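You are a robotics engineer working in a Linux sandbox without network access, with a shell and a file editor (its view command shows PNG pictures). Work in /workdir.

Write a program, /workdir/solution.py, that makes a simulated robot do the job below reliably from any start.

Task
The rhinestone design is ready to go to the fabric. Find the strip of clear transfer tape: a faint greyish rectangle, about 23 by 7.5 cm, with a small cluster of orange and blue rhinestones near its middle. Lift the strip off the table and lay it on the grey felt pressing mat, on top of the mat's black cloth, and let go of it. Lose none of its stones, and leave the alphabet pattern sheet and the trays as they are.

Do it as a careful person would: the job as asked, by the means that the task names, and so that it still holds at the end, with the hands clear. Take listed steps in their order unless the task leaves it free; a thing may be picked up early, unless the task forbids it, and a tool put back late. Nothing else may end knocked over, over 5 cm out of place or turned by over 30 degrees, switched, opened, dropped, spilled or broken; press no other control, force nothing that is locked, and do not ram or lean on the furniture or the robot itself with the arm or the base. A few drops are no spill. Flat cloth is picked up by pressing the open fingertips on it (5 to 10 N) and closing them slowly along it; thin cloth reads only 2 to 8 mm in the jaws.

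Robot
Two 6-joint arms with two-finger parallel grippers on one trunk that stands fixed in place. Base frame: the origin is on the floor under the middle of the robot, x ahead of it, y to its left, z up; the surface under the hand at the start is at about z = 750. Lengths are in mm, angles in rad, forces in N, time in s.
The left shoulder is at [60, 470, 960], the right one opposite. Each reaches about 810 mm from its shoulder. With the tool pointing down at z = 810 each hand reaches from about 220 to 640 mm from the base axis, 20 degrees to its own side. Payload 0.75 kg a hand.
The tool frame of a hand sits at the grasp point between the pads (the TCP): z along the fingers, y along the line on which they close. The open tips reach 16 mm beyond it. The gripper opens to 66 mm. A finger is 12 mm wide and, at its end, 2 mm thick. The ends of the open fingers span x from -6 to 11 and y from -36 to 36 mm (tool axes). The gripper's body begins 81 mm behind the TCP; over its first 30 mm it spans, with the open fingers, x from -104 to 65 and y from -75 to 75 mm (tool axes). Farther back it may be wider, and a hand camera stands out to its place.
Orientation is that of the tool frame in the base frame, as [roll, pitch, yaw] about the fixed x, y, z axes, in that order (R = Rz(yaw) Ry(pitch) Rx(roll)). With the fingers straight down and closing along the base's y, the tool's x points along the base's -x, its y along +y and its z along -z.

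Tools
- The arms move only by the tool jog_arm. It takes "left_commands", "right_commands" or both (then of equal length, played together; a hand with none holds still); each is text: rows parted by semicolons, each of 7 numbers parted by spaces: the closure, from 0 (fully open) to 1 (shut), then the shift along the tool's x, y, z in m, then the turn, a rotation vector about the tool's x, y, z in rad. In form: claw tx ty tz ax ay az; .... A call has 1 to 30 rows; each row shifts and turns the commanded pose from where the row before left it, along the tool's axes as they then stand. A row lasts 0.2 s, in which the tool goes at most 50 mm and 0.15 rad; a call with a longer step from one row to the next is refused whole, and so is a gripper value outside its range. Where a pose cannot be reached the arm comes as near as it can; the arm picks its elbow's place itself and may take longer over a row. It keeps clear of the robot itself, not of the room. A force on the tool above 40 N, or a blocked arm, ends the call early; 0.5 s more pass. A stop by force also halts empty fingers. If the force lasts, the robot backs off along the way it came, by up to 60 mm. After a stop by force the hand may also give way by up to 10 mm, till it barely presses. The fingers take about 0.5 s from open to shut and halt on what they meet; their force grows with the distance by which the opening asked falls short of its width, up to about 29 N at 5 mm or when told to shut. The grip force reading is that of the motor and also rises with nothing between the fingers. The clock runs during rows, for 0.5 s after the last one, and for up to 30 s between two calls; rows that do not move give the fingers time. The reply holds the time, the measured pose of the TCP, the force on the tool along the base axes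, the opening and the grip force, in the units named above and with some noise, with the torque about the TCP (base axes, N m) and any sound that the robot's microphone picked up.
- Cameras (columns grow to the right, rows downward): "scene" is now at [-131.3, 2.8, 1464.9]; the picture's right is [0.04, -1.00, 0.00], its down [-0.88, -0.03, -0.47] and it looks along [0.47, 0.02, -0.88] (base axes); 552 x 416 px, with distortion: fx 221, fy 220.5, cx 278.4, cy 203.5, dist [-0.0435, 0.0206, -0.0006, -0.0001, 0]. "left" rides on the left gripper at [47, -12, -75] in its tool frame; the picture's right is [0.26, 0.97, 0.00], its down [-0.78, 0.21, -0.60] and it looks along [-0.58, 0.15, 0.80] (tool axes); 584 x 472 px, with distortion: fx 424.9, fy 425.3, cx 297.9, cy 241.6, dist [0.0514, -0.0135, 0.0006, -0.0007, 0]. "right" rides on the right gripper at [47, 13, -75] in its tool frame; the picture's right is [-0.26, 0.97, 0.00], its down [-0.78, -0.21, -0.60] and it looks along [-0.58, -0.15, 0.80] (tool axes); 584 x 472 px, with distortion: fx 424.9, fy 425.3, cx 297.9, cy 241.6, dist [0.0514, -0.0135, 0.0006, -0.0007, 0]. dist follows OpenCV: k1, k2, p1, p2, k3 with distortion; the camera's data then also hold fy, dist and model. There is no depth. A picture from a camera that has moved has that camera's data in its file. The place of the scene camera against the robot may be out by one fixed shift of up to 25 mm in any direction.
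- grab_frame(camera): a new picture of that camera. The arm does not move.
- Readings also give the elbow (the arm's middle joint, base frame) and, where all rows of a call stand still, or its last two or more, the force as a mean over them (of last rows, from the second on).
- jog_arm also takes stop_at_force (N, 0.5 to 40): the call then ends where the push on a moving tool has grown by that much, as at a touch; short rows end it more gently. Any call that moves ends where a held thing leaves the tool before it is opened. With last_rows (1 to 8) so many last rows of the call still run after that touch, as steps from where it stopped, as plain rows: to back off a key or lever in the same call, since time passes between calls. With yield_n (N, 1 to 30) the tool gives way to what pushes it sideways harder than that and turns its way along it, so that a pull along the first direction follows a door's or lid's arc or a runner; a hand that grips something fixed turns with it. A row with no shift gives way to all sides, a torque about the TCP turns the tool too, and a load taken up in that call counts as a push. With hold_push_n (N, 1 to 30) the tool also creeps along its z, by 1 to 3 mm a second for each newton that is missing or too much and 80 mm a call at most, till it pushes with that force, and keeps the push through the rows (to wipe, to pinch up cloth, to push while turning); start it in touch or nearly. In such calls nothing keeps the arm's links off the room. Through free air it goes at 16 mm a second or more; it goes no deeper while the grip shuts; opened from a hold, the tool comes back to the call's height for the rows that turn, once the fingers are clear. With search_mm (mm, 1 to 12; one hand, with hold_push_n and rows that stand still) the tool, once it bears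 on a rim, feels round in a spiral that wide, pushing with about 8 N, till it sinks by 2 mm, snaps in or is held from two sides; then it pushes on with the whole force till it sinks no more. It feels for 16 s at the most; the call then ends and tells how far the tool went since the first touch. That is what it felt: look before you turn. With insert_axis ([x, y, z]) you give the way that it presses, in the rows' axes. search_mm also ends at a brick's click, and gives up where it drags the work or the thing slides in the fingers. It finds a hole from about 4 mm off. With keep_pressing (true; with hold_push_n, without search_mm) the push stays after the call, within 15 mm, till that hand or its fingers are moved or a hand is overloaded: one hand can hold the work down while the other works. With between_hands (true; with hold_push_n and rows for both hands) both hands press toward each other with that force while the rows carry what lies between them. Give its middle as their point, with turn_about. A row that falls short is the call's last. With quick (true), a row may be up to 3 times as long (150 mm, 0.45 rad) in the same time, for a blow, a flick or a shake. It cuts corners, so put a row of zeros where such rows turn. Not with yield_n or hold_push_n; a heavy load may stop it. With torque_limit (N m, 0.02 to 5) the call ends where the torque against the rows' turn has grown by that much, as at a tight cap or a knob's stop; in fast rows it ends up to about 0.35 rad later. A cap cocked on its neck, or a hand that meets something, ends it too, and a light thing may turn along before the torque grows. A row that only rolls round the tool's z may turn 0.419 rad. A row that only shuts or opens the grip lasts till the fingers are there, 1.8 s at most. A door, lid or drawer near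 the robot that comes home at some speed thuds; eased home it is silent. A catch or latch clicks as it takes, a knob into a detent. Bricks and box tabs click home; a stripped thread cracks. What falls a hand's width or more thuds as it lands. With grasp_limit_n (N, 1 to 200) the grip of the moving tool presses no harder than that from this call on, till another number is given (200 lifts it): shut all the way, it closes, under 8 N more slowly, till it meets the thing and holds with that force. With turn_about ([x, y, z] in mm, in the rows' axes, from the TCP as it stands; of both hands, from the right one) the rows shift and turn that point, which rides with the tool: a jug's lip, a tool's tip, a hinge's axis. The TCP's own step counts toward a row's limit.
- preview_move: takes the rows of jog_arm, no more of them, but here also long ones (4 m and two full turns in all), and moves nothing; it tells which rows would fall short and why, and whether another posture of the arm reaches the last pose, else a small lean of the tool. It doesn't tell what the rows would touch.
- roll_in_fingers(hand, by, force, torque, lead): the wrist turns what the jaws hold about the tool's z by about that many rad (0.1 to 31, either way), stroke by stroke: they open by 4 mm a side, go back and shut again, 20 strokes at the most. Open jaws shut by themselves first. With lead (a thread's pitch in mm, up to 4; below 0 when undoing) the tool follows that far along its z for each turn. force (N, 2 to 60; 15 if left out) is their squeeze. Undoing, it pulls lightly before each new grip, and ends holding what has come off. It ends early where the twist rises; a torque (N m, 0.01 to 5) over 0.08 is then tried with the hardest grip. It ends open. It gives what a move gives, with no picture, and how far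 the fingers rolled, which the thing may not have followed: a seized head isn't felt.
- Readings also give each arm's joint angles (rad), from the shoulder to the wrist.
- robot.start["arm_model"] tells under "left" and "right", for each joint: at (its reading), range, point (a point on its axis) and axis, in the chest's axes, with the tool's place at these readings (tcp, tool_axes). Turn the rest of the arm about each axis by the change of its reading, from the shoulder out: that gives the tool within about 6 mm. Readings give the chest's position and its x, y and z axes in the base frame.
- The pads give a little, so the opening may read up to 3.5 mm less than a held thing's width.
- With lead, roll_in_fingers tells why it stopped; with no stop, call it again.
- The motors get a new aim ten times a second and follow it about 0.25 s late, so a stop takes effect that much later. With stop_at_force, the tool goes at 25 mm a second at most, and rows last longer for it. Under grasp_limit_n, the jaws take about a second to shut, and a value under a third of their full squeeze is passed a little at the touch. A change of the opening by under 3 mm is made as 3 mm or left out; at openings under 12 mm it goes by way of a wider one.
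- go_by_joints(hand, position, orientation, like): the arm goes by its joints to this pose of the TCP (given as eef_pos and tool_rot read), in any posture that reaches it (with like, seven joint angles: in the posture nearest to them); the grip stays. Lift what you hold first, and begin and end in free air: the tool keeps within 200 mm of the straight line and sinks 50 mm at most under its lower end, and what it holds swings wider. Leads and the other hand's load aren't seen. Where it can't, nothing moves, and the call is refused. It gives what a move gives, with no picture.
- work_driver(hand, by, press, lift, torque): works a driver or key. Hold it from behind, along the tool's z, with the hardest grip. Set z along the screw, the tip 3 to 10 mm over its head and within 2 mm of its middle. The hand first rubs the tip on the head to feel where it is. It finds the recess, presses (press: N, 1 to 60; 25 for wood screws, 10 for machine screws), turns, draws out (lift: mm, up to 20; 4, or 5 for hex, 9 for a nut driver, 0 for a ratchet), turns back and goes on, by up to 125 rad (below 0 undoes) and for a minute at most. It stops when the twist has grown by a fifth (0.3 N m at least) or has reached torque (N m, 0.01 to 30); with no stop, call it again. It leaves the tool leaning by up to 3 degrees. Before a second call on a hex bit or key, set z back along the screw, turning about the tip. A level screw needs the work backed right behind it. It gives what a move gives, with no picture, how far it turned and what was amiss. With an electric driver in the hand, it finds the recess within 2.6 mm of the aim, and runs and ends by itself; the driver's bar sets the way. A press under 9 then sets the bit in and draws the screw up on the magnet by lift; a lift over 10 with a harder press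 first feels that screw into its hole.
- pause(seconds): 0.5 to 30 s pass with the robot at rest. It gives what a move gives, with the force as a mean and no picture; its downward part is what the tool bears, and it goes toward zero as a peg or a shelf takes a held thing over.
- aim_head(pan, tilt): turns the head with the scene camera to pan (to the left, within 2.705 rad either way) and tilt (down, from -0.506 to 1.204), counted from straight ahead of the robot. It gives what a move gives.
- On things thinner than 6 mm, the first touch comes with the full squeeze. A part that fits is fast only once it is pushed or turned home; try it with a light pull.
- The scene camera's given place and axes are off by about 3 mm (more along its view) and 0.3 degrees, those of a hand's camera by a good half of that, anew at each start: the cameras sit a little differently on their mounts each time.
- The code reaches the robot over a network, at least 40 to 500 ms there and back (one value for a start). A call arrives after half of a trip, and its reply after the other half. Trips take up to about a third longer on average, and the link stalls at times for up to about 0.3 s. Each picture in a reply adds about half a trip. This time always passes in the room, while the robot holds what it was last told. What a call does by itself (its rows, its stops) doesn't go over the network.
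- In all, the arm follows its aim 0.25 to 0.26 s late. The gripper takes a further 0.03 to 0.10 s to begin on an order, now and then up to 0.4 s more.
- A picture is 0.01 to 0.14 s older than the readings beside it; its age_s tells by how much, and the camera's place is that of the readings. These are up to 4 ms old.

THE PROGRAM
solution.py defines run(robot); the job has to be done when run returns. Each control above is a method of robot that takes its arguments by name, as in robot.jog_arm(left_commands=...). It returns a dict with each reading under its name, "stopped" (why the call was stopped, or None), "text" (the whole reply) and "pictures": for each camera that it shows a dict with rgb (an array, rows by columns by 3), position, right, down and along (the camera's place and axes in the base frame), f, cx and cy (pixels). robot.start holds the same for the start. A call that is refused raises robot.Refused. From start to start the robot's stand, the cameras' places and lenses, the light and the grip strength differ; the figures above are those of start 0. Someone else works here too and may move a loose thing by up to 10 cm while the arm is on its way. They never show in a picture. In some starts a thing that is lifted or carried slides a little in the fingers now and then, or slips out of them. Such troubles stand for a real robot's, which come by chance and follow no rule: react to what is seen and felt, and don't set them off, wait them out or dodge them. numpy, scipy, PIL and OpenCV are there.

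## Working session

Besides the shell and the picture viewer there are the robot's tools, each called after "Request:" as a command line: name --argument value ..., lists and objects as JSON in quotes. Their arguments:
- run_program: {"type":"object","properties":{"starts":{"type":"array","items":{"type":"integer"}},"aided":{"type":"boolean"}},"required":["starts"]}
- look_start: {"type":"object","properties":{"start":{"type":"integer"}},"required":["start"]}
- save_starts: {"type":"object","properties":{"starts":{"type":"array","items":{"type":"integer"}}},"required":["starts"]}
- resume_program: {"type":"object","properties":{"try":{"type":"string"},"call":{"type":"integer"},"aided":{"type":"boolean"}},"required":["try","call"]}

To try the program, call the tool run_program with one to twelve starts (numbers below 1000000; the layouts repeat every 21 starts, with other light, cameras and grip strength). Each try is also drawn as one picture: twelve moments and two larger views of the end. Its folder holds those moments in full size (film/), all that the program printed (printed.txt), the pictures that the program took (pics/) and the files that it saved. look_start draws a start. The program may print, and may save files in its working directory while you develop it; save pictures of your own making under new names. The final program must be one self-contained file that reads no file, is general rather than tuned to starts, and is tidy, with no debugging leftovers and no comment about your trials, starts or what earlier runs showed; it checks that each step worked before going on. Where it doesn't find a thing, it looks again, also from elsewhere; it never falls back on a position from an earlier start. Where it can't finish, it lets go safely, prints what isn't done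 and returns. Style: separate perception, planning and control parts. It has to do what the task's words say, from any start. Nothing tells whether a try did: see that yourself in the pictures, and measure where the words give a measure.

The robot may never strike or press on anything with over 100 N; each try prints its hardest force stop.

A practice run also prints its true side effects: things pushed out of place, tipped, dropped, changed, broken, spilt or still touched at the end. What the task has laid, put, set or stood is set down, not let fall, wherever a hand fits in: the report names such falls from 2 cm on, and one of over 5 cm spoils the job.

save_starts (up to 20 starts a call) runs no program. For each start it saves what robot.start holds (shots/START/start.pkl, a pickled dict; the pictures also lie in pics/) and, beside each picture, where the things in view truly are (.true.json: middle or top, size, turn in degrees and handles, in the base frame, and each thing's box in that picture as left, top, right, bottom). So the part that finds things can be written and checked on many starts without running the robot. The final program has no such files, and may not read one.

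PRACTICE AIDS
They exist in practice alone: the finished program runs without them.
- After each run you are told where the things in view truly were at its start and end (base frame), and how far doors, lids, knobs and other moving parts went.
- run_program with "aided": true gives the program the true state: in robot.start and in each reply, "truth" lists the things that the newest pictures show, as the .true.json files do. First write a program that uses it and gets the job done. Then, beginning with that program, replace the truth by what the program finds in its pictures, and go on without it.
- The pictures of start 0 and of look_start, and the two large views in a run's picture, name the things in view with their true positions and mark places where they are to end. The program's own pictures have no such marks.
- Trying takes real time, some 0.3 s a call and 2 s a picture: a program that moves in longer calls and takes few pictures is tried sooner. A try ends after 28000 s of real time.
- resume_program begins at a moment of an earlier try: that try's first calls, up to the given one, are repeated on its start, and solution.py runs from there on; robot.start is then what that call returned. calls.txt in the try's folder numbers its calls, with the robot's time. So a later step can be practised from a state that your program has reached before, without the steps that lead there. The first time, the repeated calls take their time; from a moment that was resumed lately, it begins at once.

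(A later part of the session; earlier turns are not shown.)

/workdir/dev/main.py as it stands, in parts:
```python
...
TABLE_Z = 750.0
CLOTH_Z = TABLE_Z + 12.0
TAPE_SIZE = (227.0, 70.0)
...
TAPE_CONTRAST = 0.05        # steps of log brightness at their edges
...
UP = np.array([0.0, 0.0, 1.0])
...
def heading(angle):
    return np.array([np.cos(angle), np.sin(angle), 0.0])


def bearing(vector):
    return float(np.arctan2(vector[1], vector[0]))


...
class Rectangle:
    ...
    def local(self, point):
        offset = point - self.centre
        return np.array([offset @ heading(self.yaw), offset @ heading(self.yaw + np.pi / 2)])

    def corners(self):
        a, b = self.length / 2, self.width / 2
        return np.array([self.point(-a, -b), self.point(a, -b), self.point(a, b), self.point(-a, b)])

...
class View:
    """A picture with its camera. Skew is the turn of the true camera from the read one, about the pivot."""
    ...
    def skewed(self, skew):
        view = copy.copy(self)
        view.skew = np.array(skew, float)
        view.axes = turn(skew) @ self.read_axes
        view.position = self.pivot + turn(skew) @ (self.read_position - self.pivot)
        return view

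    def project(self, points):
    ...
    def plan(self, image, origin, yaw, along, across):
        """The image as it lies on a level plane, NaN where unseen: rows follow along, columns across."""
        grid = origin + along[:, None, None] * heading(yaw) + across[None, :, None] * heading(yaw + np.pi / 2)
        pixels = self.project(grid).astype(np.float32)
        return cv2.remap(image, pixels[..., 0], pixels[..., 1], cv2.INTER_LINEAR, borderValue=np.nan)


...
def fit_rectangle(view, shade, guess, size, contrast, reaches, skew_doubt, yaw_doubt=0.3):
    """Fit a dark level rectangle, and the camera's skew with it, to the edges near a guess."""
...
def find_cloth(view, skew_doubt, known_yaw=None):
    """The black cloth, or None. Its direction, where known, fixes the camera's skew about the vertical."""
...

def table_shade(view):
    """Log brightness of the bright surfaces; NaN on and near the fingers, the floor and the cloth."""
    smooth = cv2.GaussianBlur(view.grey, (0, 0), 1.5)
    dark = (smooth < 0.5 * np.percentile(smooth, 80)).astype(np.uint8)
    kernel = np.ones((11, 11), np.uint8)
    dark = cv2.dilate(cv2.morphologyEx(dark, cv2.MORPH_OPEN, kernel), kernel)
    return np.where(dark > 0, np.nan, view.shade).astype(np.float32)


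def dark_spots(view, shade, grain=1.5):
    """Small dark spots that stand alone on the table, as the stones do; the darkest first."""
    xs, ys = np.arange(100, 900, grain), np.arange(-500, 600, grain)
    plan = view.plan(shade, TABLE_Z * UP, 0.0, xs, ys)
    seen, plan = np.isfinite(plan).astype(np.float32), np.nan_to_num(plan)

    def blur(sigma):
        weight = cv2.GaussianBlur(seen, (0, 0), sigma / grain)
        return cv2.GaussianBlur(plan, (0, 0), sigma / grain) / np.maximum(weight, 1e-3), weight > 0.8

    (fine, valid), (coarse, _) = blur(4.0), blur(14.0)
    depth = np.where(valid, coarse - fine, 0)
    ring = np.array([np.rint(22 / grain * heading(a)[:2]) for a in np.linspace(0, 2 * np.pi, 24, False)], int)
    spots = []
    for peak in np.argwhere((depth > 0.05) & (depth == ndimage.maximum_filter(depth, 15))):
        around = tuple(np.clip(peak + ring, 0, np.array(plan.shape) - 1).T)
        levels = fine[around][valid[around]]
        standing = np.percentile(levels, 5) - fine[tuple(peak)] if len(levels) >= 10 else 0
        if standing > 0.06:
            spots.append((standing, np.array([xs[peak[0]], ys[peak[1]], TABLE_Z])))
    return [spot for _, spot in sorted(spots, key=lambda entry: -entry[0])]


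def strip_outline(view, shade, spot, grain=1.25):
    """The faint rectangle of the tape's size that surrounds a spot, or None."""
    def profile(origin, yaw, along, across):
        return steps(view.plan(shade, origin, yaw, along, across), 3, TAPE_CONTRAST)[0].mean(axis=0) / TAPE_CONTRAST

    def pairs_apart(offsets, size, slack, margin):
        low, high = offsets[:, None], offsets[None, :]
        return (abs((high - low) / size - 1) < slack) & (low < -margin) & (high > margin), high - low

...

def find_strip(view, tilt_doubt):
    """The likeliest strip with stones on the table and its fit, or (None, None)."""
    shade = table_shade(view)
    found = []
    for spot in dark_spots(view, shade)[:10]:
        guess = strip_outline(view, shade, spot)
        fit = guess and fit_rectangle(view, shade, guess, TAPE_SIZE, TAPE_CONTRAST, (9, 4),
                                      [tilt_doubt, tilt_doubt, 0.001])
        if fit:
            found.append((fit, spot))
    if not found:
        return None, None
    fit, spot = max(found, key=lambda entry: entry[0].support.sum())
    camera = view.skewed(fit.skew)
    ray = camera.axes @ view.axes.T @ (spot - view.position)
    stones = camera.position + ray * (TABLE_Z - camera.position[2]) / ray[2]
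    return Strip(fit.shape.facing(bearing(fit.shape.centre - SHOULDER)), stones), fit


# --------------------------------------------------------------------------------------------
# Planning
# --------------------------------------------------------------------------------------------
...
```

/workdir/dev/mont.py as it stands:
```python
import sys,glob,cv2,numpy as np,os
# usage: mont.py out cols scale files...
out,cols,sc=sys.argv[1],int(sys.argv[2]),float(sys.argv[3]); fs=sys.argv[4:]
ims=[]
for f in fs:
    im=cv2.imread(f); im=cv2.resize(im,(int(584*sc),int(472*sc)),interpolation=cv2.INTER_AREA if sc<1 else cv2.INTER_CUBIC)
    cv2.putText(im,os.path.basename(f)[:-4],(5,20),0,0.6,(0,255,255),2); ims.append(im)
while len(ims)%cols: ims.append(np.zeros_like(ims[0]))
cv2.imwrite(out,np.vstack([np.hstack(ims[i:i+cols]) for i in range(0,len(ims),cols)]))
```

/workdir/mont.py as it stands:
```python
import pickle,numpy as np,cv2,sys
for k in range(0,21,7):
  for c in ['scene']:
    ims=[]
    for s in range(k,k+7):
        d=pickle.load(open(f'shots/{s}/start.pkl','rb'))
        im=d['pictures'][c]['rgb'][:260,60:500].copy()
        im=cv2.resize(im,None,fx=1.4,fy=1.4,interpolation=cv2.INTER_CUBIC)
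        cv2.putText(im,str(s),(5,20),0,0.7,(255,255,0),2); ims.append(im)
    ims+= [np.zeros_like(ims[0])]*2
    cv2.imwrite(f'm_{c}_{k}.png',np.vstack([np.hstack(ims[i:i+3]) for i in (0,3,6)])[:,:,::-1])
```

Request:
run_program --starts '[0,1,2,3]' --aided true

```text
start 0: the program ran to its end; ended at 55 s after 38 calls; force stops 0; side effects: none; picture: runs/010_start0/film.png
truly, at the start (base frame, mm): transfer tape middle [515.0, -38.0, 750.0], its own corners [[617.0, -96.0, 750.0], [463.0, 68.0, 750.0], [413.0, 21.0, 750.0], [568.0, -143.0, 750.0]], 100% lying open; pressing mat top [407.0, 230.0, 762.0], turned -135.0 degrees; black patch middle [405.0, 228.0, 762.0], its own corners [[420.0, 379.0, 762.0], [260.0, 187.0, 762.0], [390.0, 78.0, 762.0], [551.0, 270.0, 762.0]], 100% lying open; pressing mat middle [407.0, 230.0, 756.0], turned -135.0 degrees; pattern sheet middle [672.0, 64.0, 750.0], its own corners [[849.0, 25.0, 750.0], [649.0, 244.0, 750.0], [494.0, 102.0, 750.0], [694.0, -117.0, 750.0]], 100% lying open; tray of orange stones middle [608.0, 481.0, 755.0], turned 135.0 degrees; tray of green stones middle [714.0, 375.0, 755.0], turned 135.0 degrees
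truly, at the end (base frame, mm): transfer tape middle [400.0, 236.0, 766.0], its own corners [[345.0, 132.0, 763.0], [497.0, 297.0, 763.0], [459.0, 336.0, 765.0], [297.0, 180.0, 763.0]], 99% lying open; pressing mat top [407.0, 230.0, 762.0], turned -135.0 degrees; black patch middle [405.0, 228.0, 762.0], its own corners [[420.0, 379.0, 762.0], [260.0, 187.0, 762.0], [390.0, 78.0, 762.0], [551.0, 270.0, 762.0]], 100% lying open; rhinestone middle [408.0, 221.0, 764.0], turned 116.0 degrees; rhinestone middle [410.0, 219.0, 764.0], turned -71.0 degrees; pressing mat middle [407.0, 230.0, 756.0], turned -135.0 degrees; rhinestone middle [413.0, 217.0, 764.0], turned -114.0 degrees; rhinestone middle [408.0, 213.0, 764.0], turned 136.0 degrees; rhinestone middle [411.0, 210.0, 764.0], turned -136.0 degrees; rhinestone middle [405.0, 211.0, 764.0], turned -92.0 degrees; pattern sheet middle [672.0, 64.0, 750.0], its own corners [[849.0, 25.0, 750.0], [649.0, 244.0, 750.0], [494.0, 102.0, 750.0], [694.0, -117.0, 750.0]], 100% lying open; tray of purple stones middle [820.0, 269.0, 755.0], turned 135.0 degrees; tray of blue stones middle [820.0, 156.0, 755.0], turned 135.0 degrees; roll of transfer tape middle [686.0, -354.0, 784.0], turned 135.0 degrees
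truly, parts that move: tweezer leg turns from 0 (shut) to 4 (open) degrees: -0 at the start, -0 to -0 on the way, -0 at the end

start 1: the program ran to its end; ended at 70 s after 39 calls; force stops 0; side effects: none; picture: runs/010_start1/film.png
truly, at the start (base frame, mm): transfer tape middle [480.0, -73.0, 750.0], its own corners [[582.0, -132.0, 750.0], [427.0, 33.0, 750.0], [378.0, -14.0, 750.0], [532.0, -179.0, 750.0]], 100% lying open; pressing mat top [371.0, 194.0, 762.0], turned -135.0 degrees; black patch middle [370.0, 193.0, 762.0], its own corners [[385.0, 343.0, 762.0], [224.0, 152.0, 762.0], [355.0, 43.0, 762.0], [515.0, 234.0, 762.0]], 100% lying open; pressing mat middle [371.0, 194.0, 756.0], turned -135.0 degrees; pattern sheet middle [636.0, 28.0, 750.0], its own corners [[814.0, -11.0, 750.0], [614.0, 209.0, 750.0], [459.0, 67.0, 750.0], [659.0, -152.0, 750.0]], 100% lying open; roll of transfer tape middle [651.0, -389.0, 784.0], turned 135.0 degrees; pink sorting tray middle [738.0, -317.0, 755.0], turned -130.0 degrees
truly, at the end (base frame, mm): transfer tape middle [377.0, 191.0, 766.0], its own corners [[338.0, 81.0, 763.0], [463.0, 259.0, 763.0], [424.0, 296.0, 764.0], [283.0, 121.0, 763.0]], 97% lying open; pressing mat top [371.0, 194.0, 762.0], turned -135.0 degrees; black patch middle [370.0, 193.0, 762.0], its own corners [[385.0, 343.0, 762.0], [224.0, 152.0, 762.0], [355.0, 43.0, 762.0], [515.0, 234.0, 762.0]], 100% lying open; pressing mat middle [371.0, 194.0, 756.0], turned -135.0 degrees; rhinestone middle [392.0, 174.0, 764.0], turned -106.0 degrees; tray of orange stones middle [572.0, 446.0, 755.0], turned 135.0 degrees; pattern sheet middle [636.0, 28.0, 750.0], its own corners [[814.0, -11.0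, 750.0], [614.0, 209.0, 750.0], [459.0, 67.0, 750.0], [659.0, -152.0, 750.0]], 100% lying open; tray of purple stones middle [784.0, 234.0, 755.0], turned 135.0 degrees; roll of transfer tape middle [651.0, -389.0, 784.0], turned 135.0 degrees; tray of blue stones middle [784.0, 121.0, 755.0], turned 135.0 degrees
truly, parts that move: tweezer leg turns from 0 (shut) to 4 (open) degrees: -0 at the start, -0 to -0 on the way, -0 at the end

start 2: the program ran to its end; ended at 59 s after 37 calls; force stops 0; side effects: none; picture: runs/010_start2/film.png
truly, at the start (base frame, mm): transfer tape middle [445.0, -38.0, 750.0], its own corners [[547.0, -96.0, 750.0], [392.0, 68.0, 750.0], [342.0, 21.0, 750.0], [497.0, -143.0, 750.0]], 100% lying open; pressing mat top [336.0, 230.0, 762.0], turned -135.0 degrees; black patch middle [334.0, 228.0, 762.0], its own corners [[350.0, 379.0, 762.0], [189.0, 187.0, 762.0], [319.0, 78.0, 762.0], [480.0, 270.0, 762.0]], 100% lying open; pressing mat middle [336.0, 230.0, 756.0], turned -135.0 degrees; tray of orange stones middle [537.0, 481.0, 755.0], turned 135.0 degrees; pattern sheet middle [601.0, 64.0, 750.0], its own corners [[779.0, 25.0, 750.0], [578.0, 244.0, 750.0], [423.0, 102.0, 750.0], [624.0, -117.0, 750.0]], 100% lying open; tray of green stones middle [643.0, 375.0, 755.0], turned 135.0 degrees
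truly, at the end (base frame, mm): transfer tape middle [336.0, 241.0, 766.0], its own corners [[283.0, 137.0, 763.0], [431.0, 305.0, 766.0], [394.0, 342.0, 765.0], [233.0, 184.0, 763.0]], 98% lying open; pressing mat top [336.0, 230.0, 762.0], turned -135.0 degrees; rhinestone middle [346.0, 225.0, 764.0], turned -70.0 degrees; rhinestone middle [349.0, 223.0, 764.0], turned -113.0 degrees; black patch middle [334.0, 228.0, 762.0], its own corners [[350.0, 379.0, 762.0], [189.0, 187.0, 762.0], [319.0, 78.0, 762.0], [480.0, 270.0, 762.0]], 100% lying open; rhinestone middle [344.0, 219.0, 764.0], turned 137.0 degrees; pressing mat middle [336.0, 230.0, 756.0], turned -135.0 degrees; rhinestone middle [335.0, 218.0, 763.0], turned -135.0 degrees; rhinestone middle [343.0, 211.0, 763.0], turned -123.0 degrees; tray of orange stones middle [537.0, 481.0, 755.0], turned 135.0 degrees; tray of green stones middle [643.0, 375.0, 755.0], turned 135.0 degrees; pattern sheet middle [601.0, 64.0, 750.0], its own corners [[779.0, 25.0, 750.0], [578.0, 244.0, 750.0], [423.0, 102.0, 750.0], [624.0, -117.0, 750.0]], 100% lying open; roll of transfer tape middle [615.0, -354.0, 784.0], turned 135.0 degrees; tray of purple stones middle [749.0, 269.0, 755.0], turned 135.0 degrees; tray of blue stones middle [749.0, 156.0, 755.0], turned 135.0 degrees; pot lid middle [658.0, -420.0, 772.0], turned 135.0 degrees
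truly, parts that move: tweezer leg turns from 0 (shut) to 4 (open) degrees: -0 at the start, -0 to -0 on the way, -0 at the end

start 3: the program ran to its end; ended at 56 s after 38 calls; force stops 0; side effects: none; picture: runs/010_start3/film.png
truly, at the start (base frame, mm): transfer tape middle [515.0, -38.0, 750.0], its own corners [[617.0, -96.0, 750.0], [463.0, 68.0, 750.0], [413.0, 21.0, 750.0], [568.0, -143.0, 750.0]], 100% lying open; pressing mat top [407.0, 230.0, 762.0], turned -135.0 degrees; black patch middle [405.0, 228.0, 762.0], its own corners [[420.0, 379.0, 762.0], [260.0, 187.0, 762.0], [390.0, 78.0, 762.0], [551.0, 270.0, 762.0]], 100% lying open; pressing mat middle [407.0, 230.0, 756.0], turned -135.0 degrees; tray of orange stones middle [608.0, 481.0, 755.0], turned 135.0 degrees; tray of green stones middle [714.0, 375.0, 755.0], turned 135.0 degrees; pattern sheet middle [672.0, 64.0, 750.0], its own corners [[849.0, 25.0, 750.0], [649.0, 244.0, 750.0], [494.0, 102.0, 750.0], [694.0, -117.0, 750.0]], 100% lying open; tray of purple stones middle [820.0, 269.0, 755.0], turned 135.0 degrees
truly, at the end (base frame, mm): transfer tape middle [407.0, 232.0, 766.0], its own corners [[351.0, 129.0, 763.0], [503.0, 293.0, 763.0], [470.0, 328.0, 766.0], [303.0, 178.0, 763.0]], 99% lying open; pressing mat top [407.0, 230.0, 762.0], turned -135.0 degrees; black patch middle [405.0, 228.0, 762.0], its own corners [[421.0, 379.0, 762.0], [260.0, 187.0, 762.0], [390.0, 78.0, 762.0], [551.0, 269.0, 762.0]], 100% lying open; rhinestone middle [417.0, 216.0, 765.0], turned -72.0 degrees; pressing mat middle [407.0, 230.0, 756.0], turned -135.0 degrees; rhinestone middle [420.0, 213.0, 765.0], turned -115.0 degrees; rhinestone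 middle [414.0, 210.0, 764.0], turned 135.0 degrees; rhinestone middle [418.0, 206.0, 764.0], turned -137.0 degrees; rhinestone middle [412.0, 207.0, 764.0], turned -92.0 degrees; tray of orange stones middle [608.0, 481.0, 755.0], turned 135.0 degrees; pattern sheet middle [672.0, 64.0, 750.0], its own corners [[849.0, 25.0, 750.0], [649.0, 244.0, 750.0], [494.0, 102.0, 750.0], [694.0, -117.0, 750.0]], 100% lying open; tray of purple stones middle [820.0, 269.0, 755.0], turned 135.0 degrees; tray of blue stones middle [820.0, 156.0, 755.0], turned 135.0 degrees; roll of transfer tape middle [686.0, -354.0, 784.0], turned 135.0 degrees
truly, parts that move: tweezer leg turns from 0 (shut) to 4 (open) degrees: -0 at the start, -0 to -0 on the way, -0 at the end
```

```bash
cd /workdir; cut -c1-230 runs/010_start0/dbg.txt; ls runs/010_start0/pics | grep png
```

```text
   * find_strip c [520.4 -36.5 750. ] yaw 130.2 size 226 68 skew [ 3.5  1.4 -0. ] sup [0.5 0.  0.8 1. ] stones [549.6 -34.6 750. ]
   * find_strip c [689.9 275.3 750. ] yaw 37.9 size 228 70 skew [-0.5  2.6 -0. ] sup [0.2 0.5 0.  0. ] stones [582.4 227.9 750. ]
[1 jog_ run] t=4.4 p=[353.3 222.5 963.4] rot=[3.136, -0.008, -3.141] F=[-3.3  1.3 -1.1] gap=65.9 gf=0.0 stop=None
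      tape c [515. -38. 750.] top 750.0 open 1.0 corners [[617, -96, 750], [463, 68, 750], [413, 21, 750], [568, -143, 750]]
[2 grab cloth_from_head] scene []
   * find_cloth c [403.3 239.2 762. ] yaw 50.4 size 249 169 skew [-0. -0.  0.] sup [0.9 1.  1.  1. ]
[3 jog_ locate_cloth] t=9.8 p=[ 482.5  412.4 1007.9] rot=[3.131, 0.005, 0.883] F=[-18.4   1.4  -6.9] gap=65.9 gf=0.0 stop=None
      tape c [515. -38. 750.] top 750.0 open 1.0 corners [[617, -96, 750], [463, 68, 750], [413, 21, 750], [568, -143, 750]]
[4 grab cloth_from_head] scene []
   * find_cloth c [403.4 239.2 762. ] yaw 50.4 size 249 169 skew [-0. -0.  0.] sup [1. 1. 1. 1.]
[5 grab locate_cloth] left []
   * find_cloth c [407.7 226.6 762. ] yaw 50.4 size 251 171 skew [-2.6  1.3  3.6] sup [1. 1. 1. 1.]
[6 jog_ locate_strip] t=14.3 p=[399.8  52.7 937.1] rot=[3.089, -0.035, 2.202] F=[-18.4  24.2  -5.6] gap=65.9 gf=0.1 stop=None
      tape c [515. -38. 750.] top 750.0 open 1.0 corners [[617, -96, 750], [463, 68, 750], [413, 21, 750], [568, -143, 750]]
[7 grab locate_strip] left []
   * find_strip c [518.7 -40.2 750. ] yaw 133.8 size 228 69 skew [-1.4  2.3  3.6] sup [1. 1. 1. 1.] stones [546.3 -35.4 750. ]
[8 prev pinch]  []
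[9 jog_ pinch] t=16.6 p=[452.   26.3 861.5] rot=[3.094, 0.215, 2.264] F=[ 3.1 -3.5  5.5] gap=65.9 gf=0.1 stop=None
      tape c [515. -38. 750.] top 750.0 open 1.0 corners [[617, -96, 750], [463, 68, 750], [413, 21, 750], [568, -143, 750]]
[10 jog_ pinch] t=18.0 p=[451.1  29.3 813.3] rot=[3.096, 0.213, 2.264] F=[-0.1 -0.8  5.4] gap=65.9 gf=0.1 stop=None
      tape c [515. -38. 750.] top 750.0 open 1.0 corners [[617, -96, 750], [463, 68, 750], [413, 21, 750], [568, -143, 750]]
[11 grab pinch] left []
[12 jog_ pinch] t=19.3 p=[452.   30.  791.6] rot=[3.096, 0.206, 2.262] F=[ 1.2 -1.8  4.3] gap=20.2 gf=0.0 stop=None
      tape c [515. -38. 750.] top 750.0 open 1.0 corners [[617, -96, 750], [463, 68, 750], [413, 21, 750], [568, -143, 750]]
[13 jog_ pinch] t=20.5 p=[452.5  29.8 778.8] rot=[3.094, 0.21, 2.26] F=[ 3.8 -4.1  5.8] gap=20.2 gf=0.1 stop=None
      tape c [515. -38. 750.] top 750.0 open 1.0 corners [[617, -96, 750], [463, 68, 750], [413, 21, 750], [568, -143, 750]]
[14 jog_ pinch] t=23.1 p=[454.4  28.5 767.8] rot=[3.094, 0.222, 2.265] F=[-4.1  4.9 12.1] gap=20.2 gf=0.1 stop=None
      tape c [518. -39. 750.] top 750.0 open 1.0 corners [[621, -97, 750], [465, 66, 750], [416, 19, 750], [572, -144, 750]]
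[15 jog_ pinch] t=25.8 p=[456.   27.1 767.6] rot=[3.091, 0.232, 2.264] F=[-10.3  10.7  10.3] gap=1.3 gf=29.4 stop=None
      tape c [515. -39. 755.] top 766.0 open 0.96 corners [[616, -99, 750], [461, 60, 750], [421, 26, 750], [565, -145, 750]]
[16 jog_ lift] t=27.0 p=[447.   37.7 786.4] rot=[3.093, 0.157, 2.267] F=[-2.3  3.3 -8.8] gap=1.3 gf=28.6 stop=None
      tape c [502. -30. 760.] top 781.0 open 0.94 corners [[600, -92, 750], [450, 67, 756], [416, 41, 751], [548, -136, 750]]
[17 jog_ lift] t=28.2 p=[455.6  26.9 828.3] rot=[3.093, 0.231, 2.267] F=[ 5.  -5.9 -6.2] gap=1.3 gf=29.0 stop=None
      tape c [500. -33. 780.] top 822.0 open 0.84 corners [[589, -89, 750], [460, 54, 795], [427, 34, 790], [537, -134, 750]]
[18 jog_ lift] t=29.6 p=[456.3  26.7 896.5] rot=[3.089, 0.236, 2.259] F=[-1.8  1.5 -8.8] gap=1.3 gf=28.5 stop=None
      tape c [490. -25. 833.] top 890.0 open 0.63 corners [[555, -61, 750], [461, 53, 862], [428, 34, 859], [499, -100, 750]]
[19 jog_ lift] t=31.3 p=[ 454.5   28.6 1036. ] rot=[3.094, 0.278, 2.262] F=[-20.6  23.1 -12.6] gap=1.3 gf=29.0 stop=None
      tape c [483. -17. 971.] top 1031.0 open 0.43 corners [[529, -23, 874], [460, 53, 1001], [427, 36, 998], [473, -62, 873]]
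[20 jog_ lift] t=32.3 p=[ 455.7   27.4 1013.7] rot=[3.098, 0.238, 2.267] F=[ 4.1 -5.6  7.8] gap=1.3 gf=29.3 stop=None
      tape c [486. -18. 948.] top 1008.0 open 0.43 corners [[535, -23, 853], [460, 53, 979], [427, 35, 976], [477, -60, 849]]
[21 jog_ lay] t=35.7 p=[ 346.4  143.1 1005.3] rot=[-3.134, 0.175, 0.832] F=[ 14.5 -14.9   2.6] gap=1.3 gf=29.1 stop=None
      tape c [303. 107. 941.] top 1001.0 open 0.44 corners [[307, 56, 847], [366, 145, 972], [344, 176, 970], [259, 104, 843]]
[22 grab cloth_from_head] scene []
   * find_cloth c [403.3 239.2 762. ] yaw 50.4 size 249 169 skew [-0. -0.  0.] sup [1. 1. 1. 1.]
[23 jog_ lay] t=37.4 p=[342.4 147.8 972.1] rot=[-3.14, 0.174, 0.81] F=[ 14.6 -13.8   2.6] gap=1.3 gf=29.5 stop=None
      tape c [300. 111. 907.] top 967.0 open 0.43 corners [[306, 60, 814], [362, 149, 938], [341, 180, 937], [258, 108, 808]]
[24 jog_ lay] t=38.6 p=[355.7 161.9 951.9] rot=[3.112, 0.182, 0.815] F=[10.4 -9.7  3.2] gap=1.3 gf=28.9 stop=None
      tape c [316. 125. 887.] top 947.0 open 0.42 corners [[324, 73, 794], [377, 163, 919], [355, 193, 916], [276, 121, 787]]
[25 jog_ lay] t=40.2 p=[378.3 187.9 929.3] rot=[3.1, 0.178, 0.81] F=[ 2.7 -3.1  6.3] gap=1.3 gf=29.6 stop=None
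      tape c [339. 150. 864.] top 924.0 open 0.42 corners [[348, 98, 771], [400, 188, 896], [378, 218, 893], [300, 145, 764]]
[26 jog_ lay] t=41.8 p=[402.2 218.2 885.9] rot=[3.124, 0.178, 0.814] F=[ 2.7 -1.8  7.2] gap=1.3 gf=29.5 stop=None
      tape c [347. 164. 843.] top 882.0 open 0.64 corners [[335, 89, 772], [424, 219, 853], [400, 250, 851], [296, 143, 762]]
[27 jog_ lay] t=43.5 p=[430.8 254.3 830.4] rot=[3.135, 0.176, 0.82] F=[-3.   0.2  4.6] gap=1.3 gf=28.7 stop=None
      tape c [368. 197. 794.] top 826.0 open 0.88 corners [[319, 98, 760], [453, 255, 797], [429, 286, 795], [270, 145, 760]]
[28 jog_ lay] t=44.9 p=[447.2 279.  798.5] rot=[3.14, 0.187, 0.817] F=[-14.5   5.1   4.3] gap=1.3 gf=29.1 stop=None
      tape c [382. 218. 774.] top 794.0 open 0.93 corners [[329, 114, 762], [469, 280, 765], [445, 311, 764], [280, 162, 763]]
[29 jog_ lay] t=45.9 p=[462.4 288.8 786.4] rot=[3.126, 0.176, 0.815] F=[-15.7   4.8   5.2] gap=1.3 gf=28.8 stop=None
      tape c [396. 228. 769.] top 783.0 open 0.94 corners [[341, 124, 763], [490, 287, 762], [459, 325, 763], [293, 172, 763]]
[30 jog_ lay] t=46.7 p=[467.4 296.4 782.8] rot=[3.126, 0.176, 0.815] F=[-16.2   4.7   5. ] gap=1.3 gf=29.0 stop=None
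      tape c [401. 236. 767.] top 780.0 open 0.96 corners [[345, 132, 763], [496, 295, 763], [463, 333, 763], [297, 181, 763]]
[31 jog_ release] t=48.4 p=[468.8 297.2 782.1] rot=[3.124, 0.176, 0.815] F=[-12.6   3.5   4.2] gap=29.2 gf=0.0 stop=None
      tape c [400. 236. 765.] top 777.0 open 0.99 corners [[345, 132, 763], [497, 297, 763], [459, 336, 764], [297, 180, 763]]
[32 jog_ release] t=49.8 p=[465.4 298.6 864. ] rot=[-3.13, 0.192, 0.815] F=[-2.3 -0.3 -9.2] gap=29.2 gf=0.0 stop=None
      tape c [400. 236. 766.] top 778.0 open 0.99 corners [[345, 132, 763], [497, 297, 763], [459, 336, 765], [297, 180, 763]]
[33 jog_ release] t=50.6 p=[469.  297.9 882. ] rot=[3.131, 0.177, 0.821] F=[-0.2  0.6 -8.4] gap=29.2 gf=0.1 stop=None
      tape c [400. 236. 766.] top 778.0 open 0.99 corners [[345, 132, 763], [497, 297, 763], [459, 336, 765], [297, 180, 763]]
[34 jog_ run] t=52.1 p=[ 488.5  397.9 1006.4] rot=[3.122, -0.037, 0.822] F=[-0.3 -0.4 -8.9] gap=65.9 gf=0.1 stop=None
      tape c [400. 236. 766.] top 778.0 open 0.99 corners [[345, 132, 763], [497, 297, 763], [459, 336, 765], [297, 180, 763]]
[35 grab run] left []
[36 jog_ run] t=54.1 p=[450.  304.6 885.4] rot=[3.088, -0.071, 0.819] F=[ 3.  -1.3  5.4] gap=65.9 gf=0.1 stop=None
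      tape c [400. 236. 766.] top 778.0 open 0.99 corners [[345, 132, 763], [497, 297, 763], [459, 336, 765], [297, 180, 763]]
[37 jog_ run] t=55.1 p=[443.9 302.1 862.1] rot=[3.128, -0.049, 0.819] F=[ 3.6 -0.8  6.4] gap=65.9 gf=0.1 stop=None
      tape c [400. 236. 766.] top 778.0 open 0.99 corners [[345, 132, 763], [497, 297, 763], [459, 336, 765], [297, 180, 763]]
[38 grab run] left []
000_left.png
000_right.png
000_scene.png
002_scene.png
005_scene.png
006_left.png
008_left.png
013_left.png
027_scene.png
042_left.png
046_left.png
```

View /workdir/runs/010_start0/film.png

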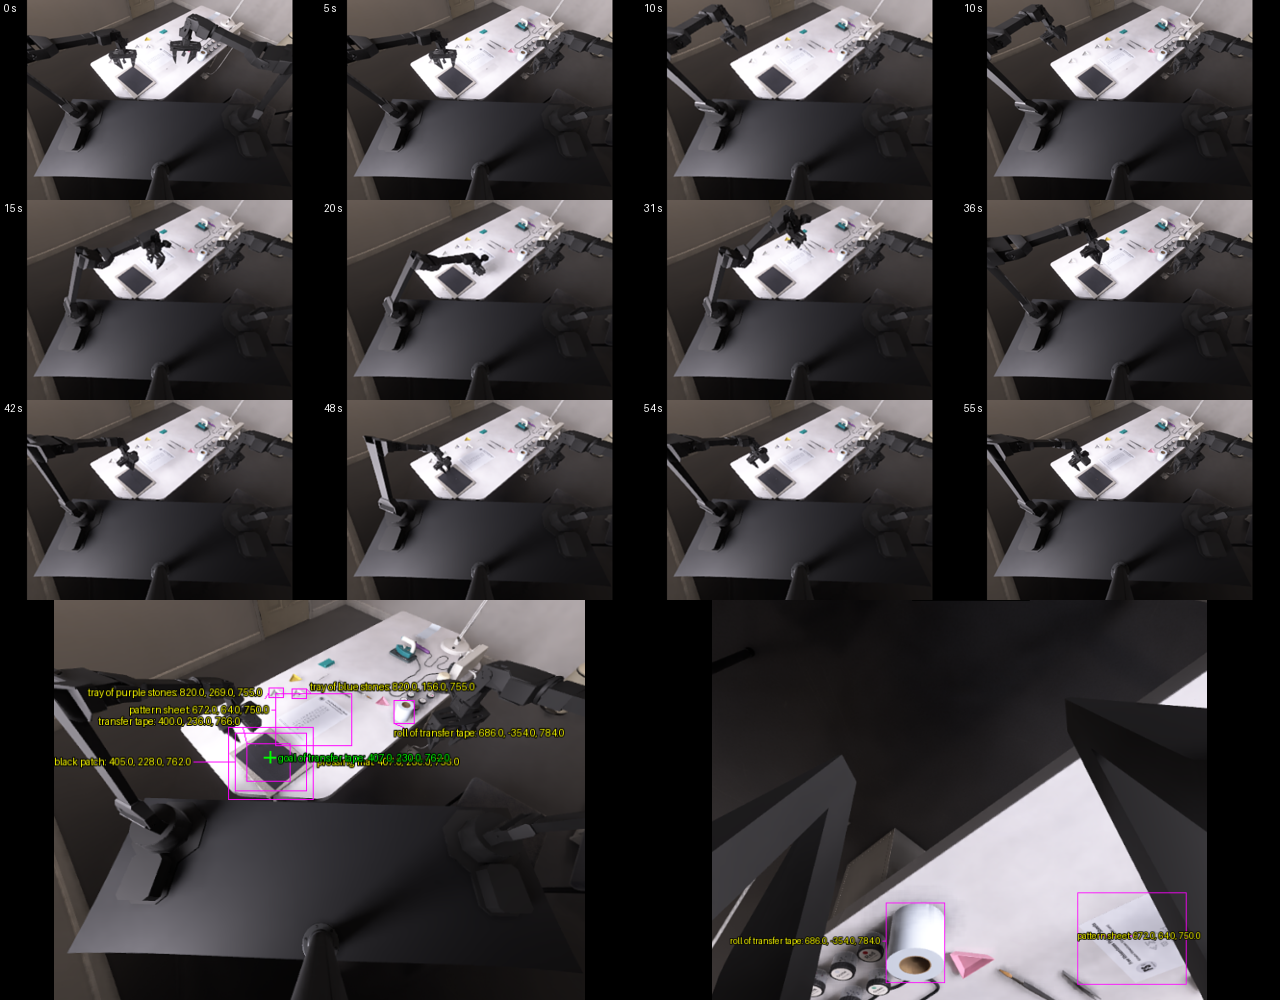

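```bash
cd /workdir; python3 dev/mont.py v.png 3 0.9 runs/010_start0/pics/0{06,08,13,42,46}_left.png runs/010_start0/pics/027_scene.png; for s in 1 2 3; do ls runs/010_start$s/pics | grep png | tr '\n' ' '; echo; grep '\*' runs/010_start$s/dbg.txt | tail -n +3; done
```

```text
000_left.png 000_right.png 000_scene.png 002_scene.png 005_scene.png 006_left.png 008_left.png 013_left.png 029_scene.png 045_left.png 049_left.png 
   * find_cloth c [378.7 206.2 762. ] yaw 50.2 size 252 171 skew [0. 0. 0.] sup [1. 1. 1. 1.]
   * find_cloth c [378.7 206.2 762. ] yaw 50.2 size 252 171 skew [0. 0. 0.] sup [1. 1. 1. 1.]
   * find_cloth c [371.4 192.7 762. ] yaw 50.2 size 248 168 skew [-1.4 -0.3  1.6] sup [1. 1. 1. 1.]
   * find_strip c [483.5 -71.5 750. ] yaw 133.5 size 225 68 skew [-1.3  0.   1.6] sup [1. 1. 1. 1.] stones [510.5 -66.1 750. ]
   * find_cloth c [378.8 206.2 762. ] yaw 50.2 size 252 171 skew [0. 0. 0.] sup [1. 1. 1. 1.]
000_left.png 000_right.png 000_scene.png 002_scene.png 005_scene.png 006_left.png 008_left.png 013_left.png 026_scene.png 042_left.png 045_left.png 
   * find_cloth c [334.  237.3 762. ] yaw 50.3 size 253 171 skew [-0. -0.  0.] sup [1.  1.  0.9 0.9]
   * find_cloth c [334.1 237.3 762. ] yaw 50.3 size 253 171 skew [-0. -0.  0.] sup [1.  1.  0.9 0.9]
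   * find_cloth c [337.5 229.7 762. ] yaw 50.3 size 249 169 skew [-4.5  1.5  4.6] sup [1. 1. 1. 1.]
   * find_strip c [451.5 -43.1 750. ] yaw 133.8 size 230 69 skew [-2.5  3.3  4.6] sup [1. 1. 1. 1.] stones [479.3 -39.  750. ]
   * find_cloth c [334.  237.3 762. ] yaw 50.3 size 253 171 skew [-0. -0.  0.] sup [1.  1.  0.9 0.9]
000_left.png 000_right.png 000_scene.png 002_scene.png 005_scene.png 006_left.png 008_left.png 013_left.png 027_scene.png 043_left.png 046_left.png 
   * find_cloth c [409.3 238.1 762. ] yaw 50.0 size 253 171 skew [ 0. -0. -0.] sup [1. 1. 1. 1.]
   * find_cloth c [409.2 238.1 762. ] yaw 50.0 size 253 171 skew [ 0.  0. -0.] sup [1. 1. 1. 1.]
   * find_cloth c [404.1 228.2 762. ] yaw 50.0 size 250 169 skew [-0.  -0.9  0.3] sup [1. 1. 1. 1.]
   * find_strip c [519.7 -37.7 750. ] yaw 133.5 size 228 68 skew [-1.1 -1.1  0.3] sup [1. 1. 1. 1.] stones [546.5 -33.3 750. ]
   * find_cloth c [409.4 238.1 762. ] yaw 50.0 size 253 171 skew [ 0. -0. -0.] sup [1. 1. 1. 1.]
```

View /workdir/v.png

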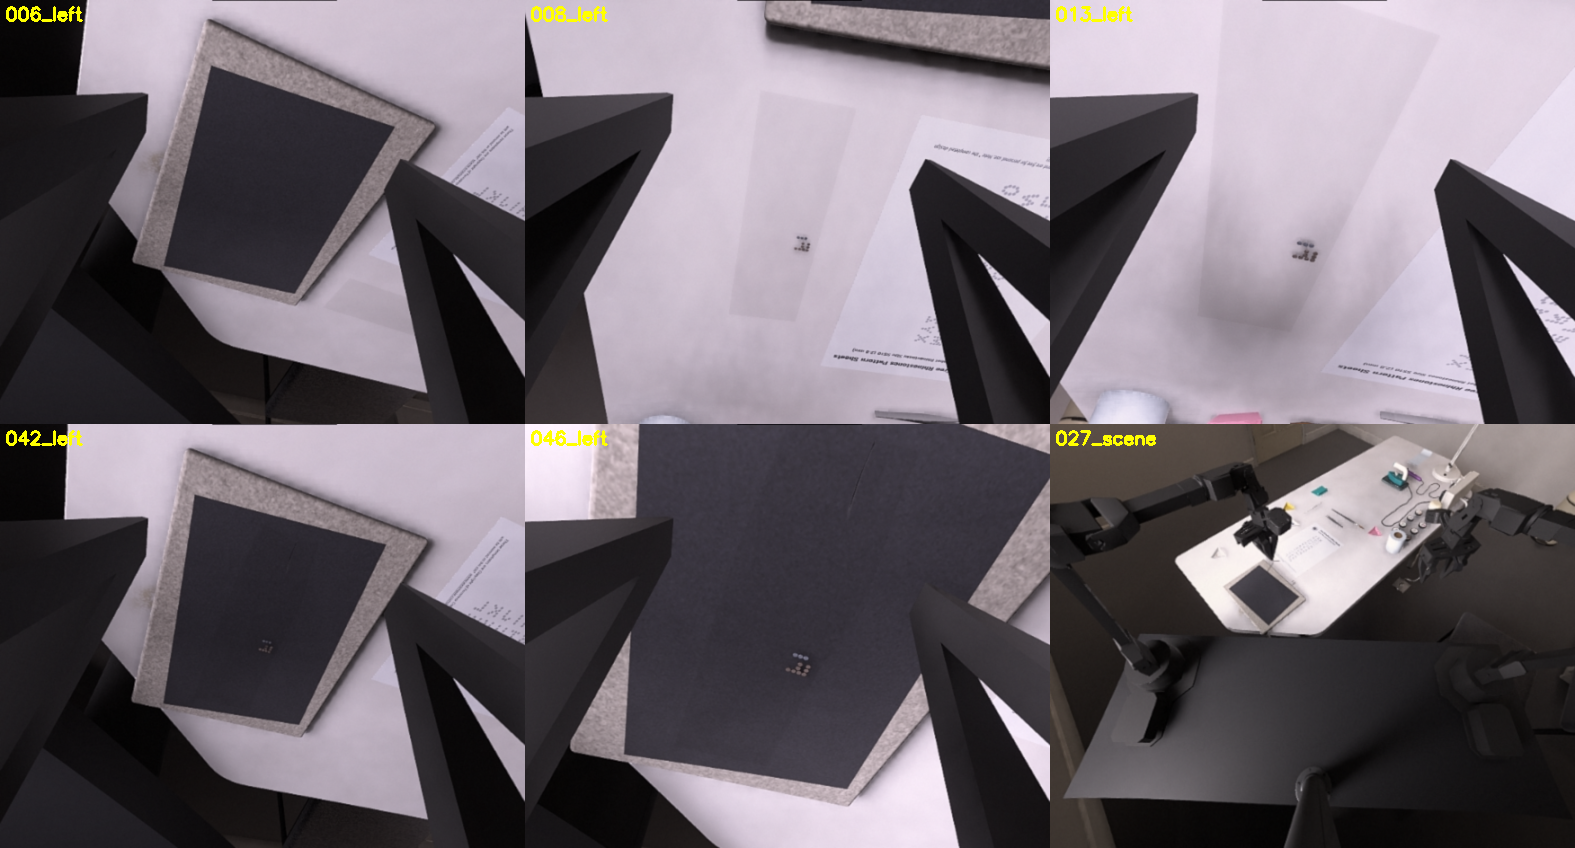

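```bash
cd /workdir; cat > dev/t4.py <<'EOF'
import pickle,sys
exec(open('dev/main.py').read())
np.set_printoptions(precision=1,suppress=True,linewidth=200)
rows=[]
for s in range(4):
    log=pickle.load(open(f'runs/010_start{s}/log.pkl','rb'))
    L=[x for x in log if 'left' in x[1]['pictures']]
    ims=[]
    for k in (-2,):
        tag,rep,last=L[k]
        v=View(rep['pictures']['left'],last['left_eef_pos'])
        f=find_cloth(v,0.05,np.radians(50)); v=v.skewed(f.skew); sh=f.shape
        al,ac=np.arange(-140,140,0.7),np.arange(-100,100,0.7)
        rgb=np.dstack([v.plan(v.rgb[...,c].astype(np.float32),sh.centre,sh.yaw,al,ac) for c in range(3)])
        m=np.nanmedian(rgb[60:-60,40:-40],axis=(0,1)); print(s,m)
        ims.append(np.clip((rgb-m)*5+100,0,255))
        b=cv2.GaussianBlur(np.nan_to_num(rgb),(0,0),2.5)
        g=b.mean(2); ims.append(np.dstack([np.clip((g-m.mean())*20+128,0,255)]*3))
        d=np.log(b[...,2]+5)-np.log(b[...,0]+5); d0=np.median(d[60:-60,40:-40]); ims.append(np.dstack([np.clip((d-d0)*1500+128,0,255)]*3))
    rows.append(np.hstack(ims))
im=np.vstack([np.hstack(rows[:2]),np.hstack(rows[2:])])
cv2.imwrite('v.png',np.nan_to_num(im)[...,::-1].astype(np.uint8))
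EOF
python3 dev/t4.py
```

```text
0 [40.  36.8 43.9]
1 [40.8 43.5 54.7]
2 [33.  32.7 36.6]
3 [40.3 40.1 46.6]
```

View /workdir/v.png

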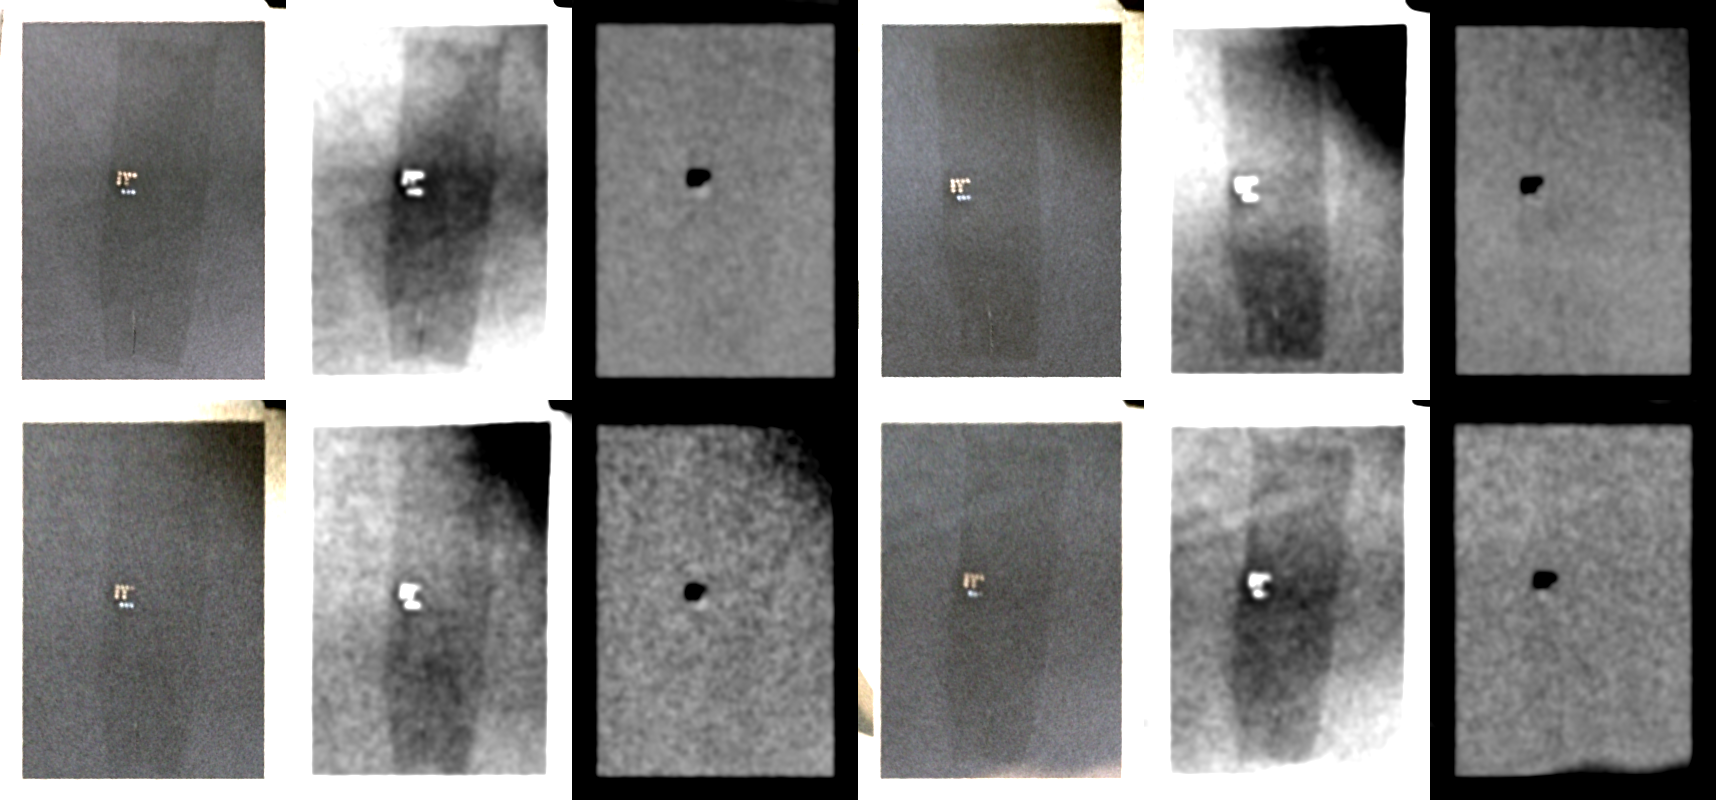

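```bash
cd /workdir; python3 - <<'EOF'
src=open('dev/main.py').read()
head=src[:src.index("def table_shade(view):")]
tail='''def table_shade(view):
    """Log brightness of the bright surfaces; NaN on and near the fingers, the floor and the cloth."""
    smooth = cv2.GaussianBlur(view.grey, (0, 0), 1.5)
    dark = (smooth < 0.5 * np.percentile(smooth, 80)).astype(np.uint8)
    kernel = np.ones((11, 11), np.uint8)
    dark = cv2.dilate(cv2.morphologyEx(dark, cv2.MORPH_OPEN, kernel), kernel)
    return np.where(dark > 0, np.nan, view.shade).astype(np.float32)


def cloth_shade(view, cloth):
    """Log brightness of the cloth; NaN outside it."""
    inner = replace(cloth, length=cloth.length - 7, width=cloth.width - 7)
    mask = np.zeros(view.grey.shape, np.uint8)
    cv2.fillConvexPoly(mask, np.rint(view.project(inner.corners())).astype(np.int32), 1)
    return np.where(mask > 0, view.shade, np.nan).astype(np.float32)


def dark_spots(view, shade, z, grain=1.5):
    """Small dark spots that stand alone on a level plane, as the stones do; the darkest first."""
    xs, ys = np.arange(100, 900, grain), np.arange(-500, 600, grain)
    plan = view.plan(shade, z * UP, 0.0, xs, ys)
    seen, plan = np.isfinite(plan).astype(np.float32), np.nan_to_num(plan)

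    def blur(sigma):
        weight = cv2.GaussianBlur(seen, (0, 0), sigma / grain)
        return cv2.GaussianBlur(plan, (0, 0), sigma / grain) / np.maximum(weight, 1e-3), weight > 0.8

    (fine, valid), (coarse, _) = blur(4.0), blur(14.0)
    depth = np.where(valid, coarse - fine, 0)
    ring = np.array([np.rint(22 / grain * heading(a)[:2]) for a in np.linspace(0, 2 * np.pi, 24, False)], int)
    spots = []
    for peak in np.argwhere((depth > 0.05) & (depth == ndimage.maximum_filter(depth, 15))):
        around = tuple(np.clip(peak + ring, 0, np.array(plan.shape) - 1).T)
        levels = fine[around][valid[around]]
        standing = np.percentile(levels, 5) - fine[tuple(peak)] if len(levels) >= 10 else 0
        if standing > 0.06:
            spots.append((standing, np.array([xs[peak[0]], ys[peak[1]], z])))
    return [spot for _, spot in sorted(spots, key=lambda entry: -entry[0])]


''' + src[src.index("def strip_outline"):src.index("def find_strip")].replace('dark_spots(view, shade)','dark_spots(view, shade, TABLE_Z)') + src[src.index("def find_strip"):src.index("# Planning")].replace('dark_spots(view, shade)','dark_spots(view, shade, TABLE_Z)')
open('dev/main.py','w').write(head+tail+src[src.index("# Planning"):])
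EOF
cat > dev/t5.py <<'EOF'
import pickle,sys,glob
exec(open('dev/main.py').read())
np.set_printoptions(precision=2,suppress=True,linewidth=200)
for s in range(4):
    log=pickle.load(open(f'runs/010_start{s}/log.pkl','rb'))
    L=[x for x in log if 'left' in x[1]['pictures']]
    for k in (0,-2):
        tag,rep,last=L[k]
        v=View(rep['pictures']['left'],last['left_eef_pos'])
        f=find_cloth(v,0.05,np.radians(50)); v=v.skewed(f.skew); sh=cloth_shade(v,f.shape)
        sp=dark_spots(v,-sh,CLOTH_Z)
        t=[x for x in rep['truth'] if x['name']=='transfer tape']
        oc=np.array(t[0]['own_corners']) if t else None
        print(s,k,sp, t and (t[0]['centre'], np.degrees(bearing(oc[1]+oc[2]-oc[0]-oc[3])).round(1)))
        for p in sp[:1]:
            o=strip_outline(v,sh,p); print('   ',o and (o.centre,np.degrees(o.yaw),o.length,o.width))
            if o:
                ft=fit_rectangle(v,sh,o,TAPE_SIZE,TAPE_CONTRAST,(9,4),[0.001]*3); print('   ',ft and (ft.shape.centre,np.degrees(ft.shape.yaw),ft.shape.length,ft.shape.width,ft.support))
    tag,rep,last=L[2]; v=View(rep['pictures']['left'],last['left_eef_pos'])
    tag,rep,last=L[1]; v1=View(rep['pictures']['left'],last['left_eef_pos'])
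    st,ft=find_strip(v1,0.05); v=v.skewed(ft.skew)
    print('  hover',[p-st.stones for p in dark_spots(v,table_shade(v),TABLE_Z)[:3]], st.shape.local(st.stones))
EOF
python3 dev/t5.py | sed 's/array//g;s/np.float64//g'
```

```text
0 0 [] ([515.0, -38.0, 750.0], (133.3))
0 -2 [] ([400.0, 236.0, 766.0], (45.6))
  hover [([ 267.3 , -200.74,    0.  ]), ([-1.2 ,  1.76,  0.  ]), ([ 190.8 , -356.74,    0.  ])] [16.69 23.16]
1 0 [] ([480.0, -73.0, 750.0], (133.1))
1 -2 [([386.5, 166. , 762. ])] ([377.0, 191.0, 766.0], (53.0))
    (([377.35, 188.89, 762.  ]), (52.25), (220.0), (67.5))
    (([377.13, 189.73, 762.  ]), (52.7434883622604), (220.6912790021328), (68.01644298285076), ([0.73, 0.75, 0.8 , 1.  ]))
  hover [([ 303.78, -144.88,    0.  ]), ([ 275.28, -191.38,    0.  ]), ([-0.72,  2.12,  0.  ])] [15.31 21.93]
2 0 [] ([445.0, -38.0, 750.0], (133.4))
2 -2 [([344.5, 214. , 762. ])] ([336.0, 241.0, 766.0], (46.5))
    (([335.02, 237.34, 762.  ]), (45.5), (217.5), (68.75))
    (([331.06, 233.71, 762.  ]), (44.4394310475147), (226.85795648303704), (68.90484478415365), ([0.81, 1.  , 0.75, 0.  ]))
  hover [([-6.92,  2.02,  0.  ]), ([ 269.08, -104.48,    0.  ]), ([177.58, -44.48,   0.  ])] [15.96 23.12]
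3 0 [([478. , 320.5, 762. ])] ([515.0, -38.0, 750.0], (133.3))
    None
3 -2 [([412., 205., 762.]), ([469. , 329.5, 762. ])] ([407.0, 232.0, 766.0], (44.5))
    (([405.38, 230.75, 762.  ]), (44.0), (223.75), (68.75))
    (([405.31, 230.92, 762.  ]), (43.76057246615229), (223.68367732139012), (69.11156679183736), ([0.67, 1.  , 0.6 , 1.  ]))
  hover [([ 293.23, -188.92,    0.  ]), ([-2.27,  3.08,  0.  ]), ([  53.23, -340.42,    0.  ])] [15.37 22.65]
```

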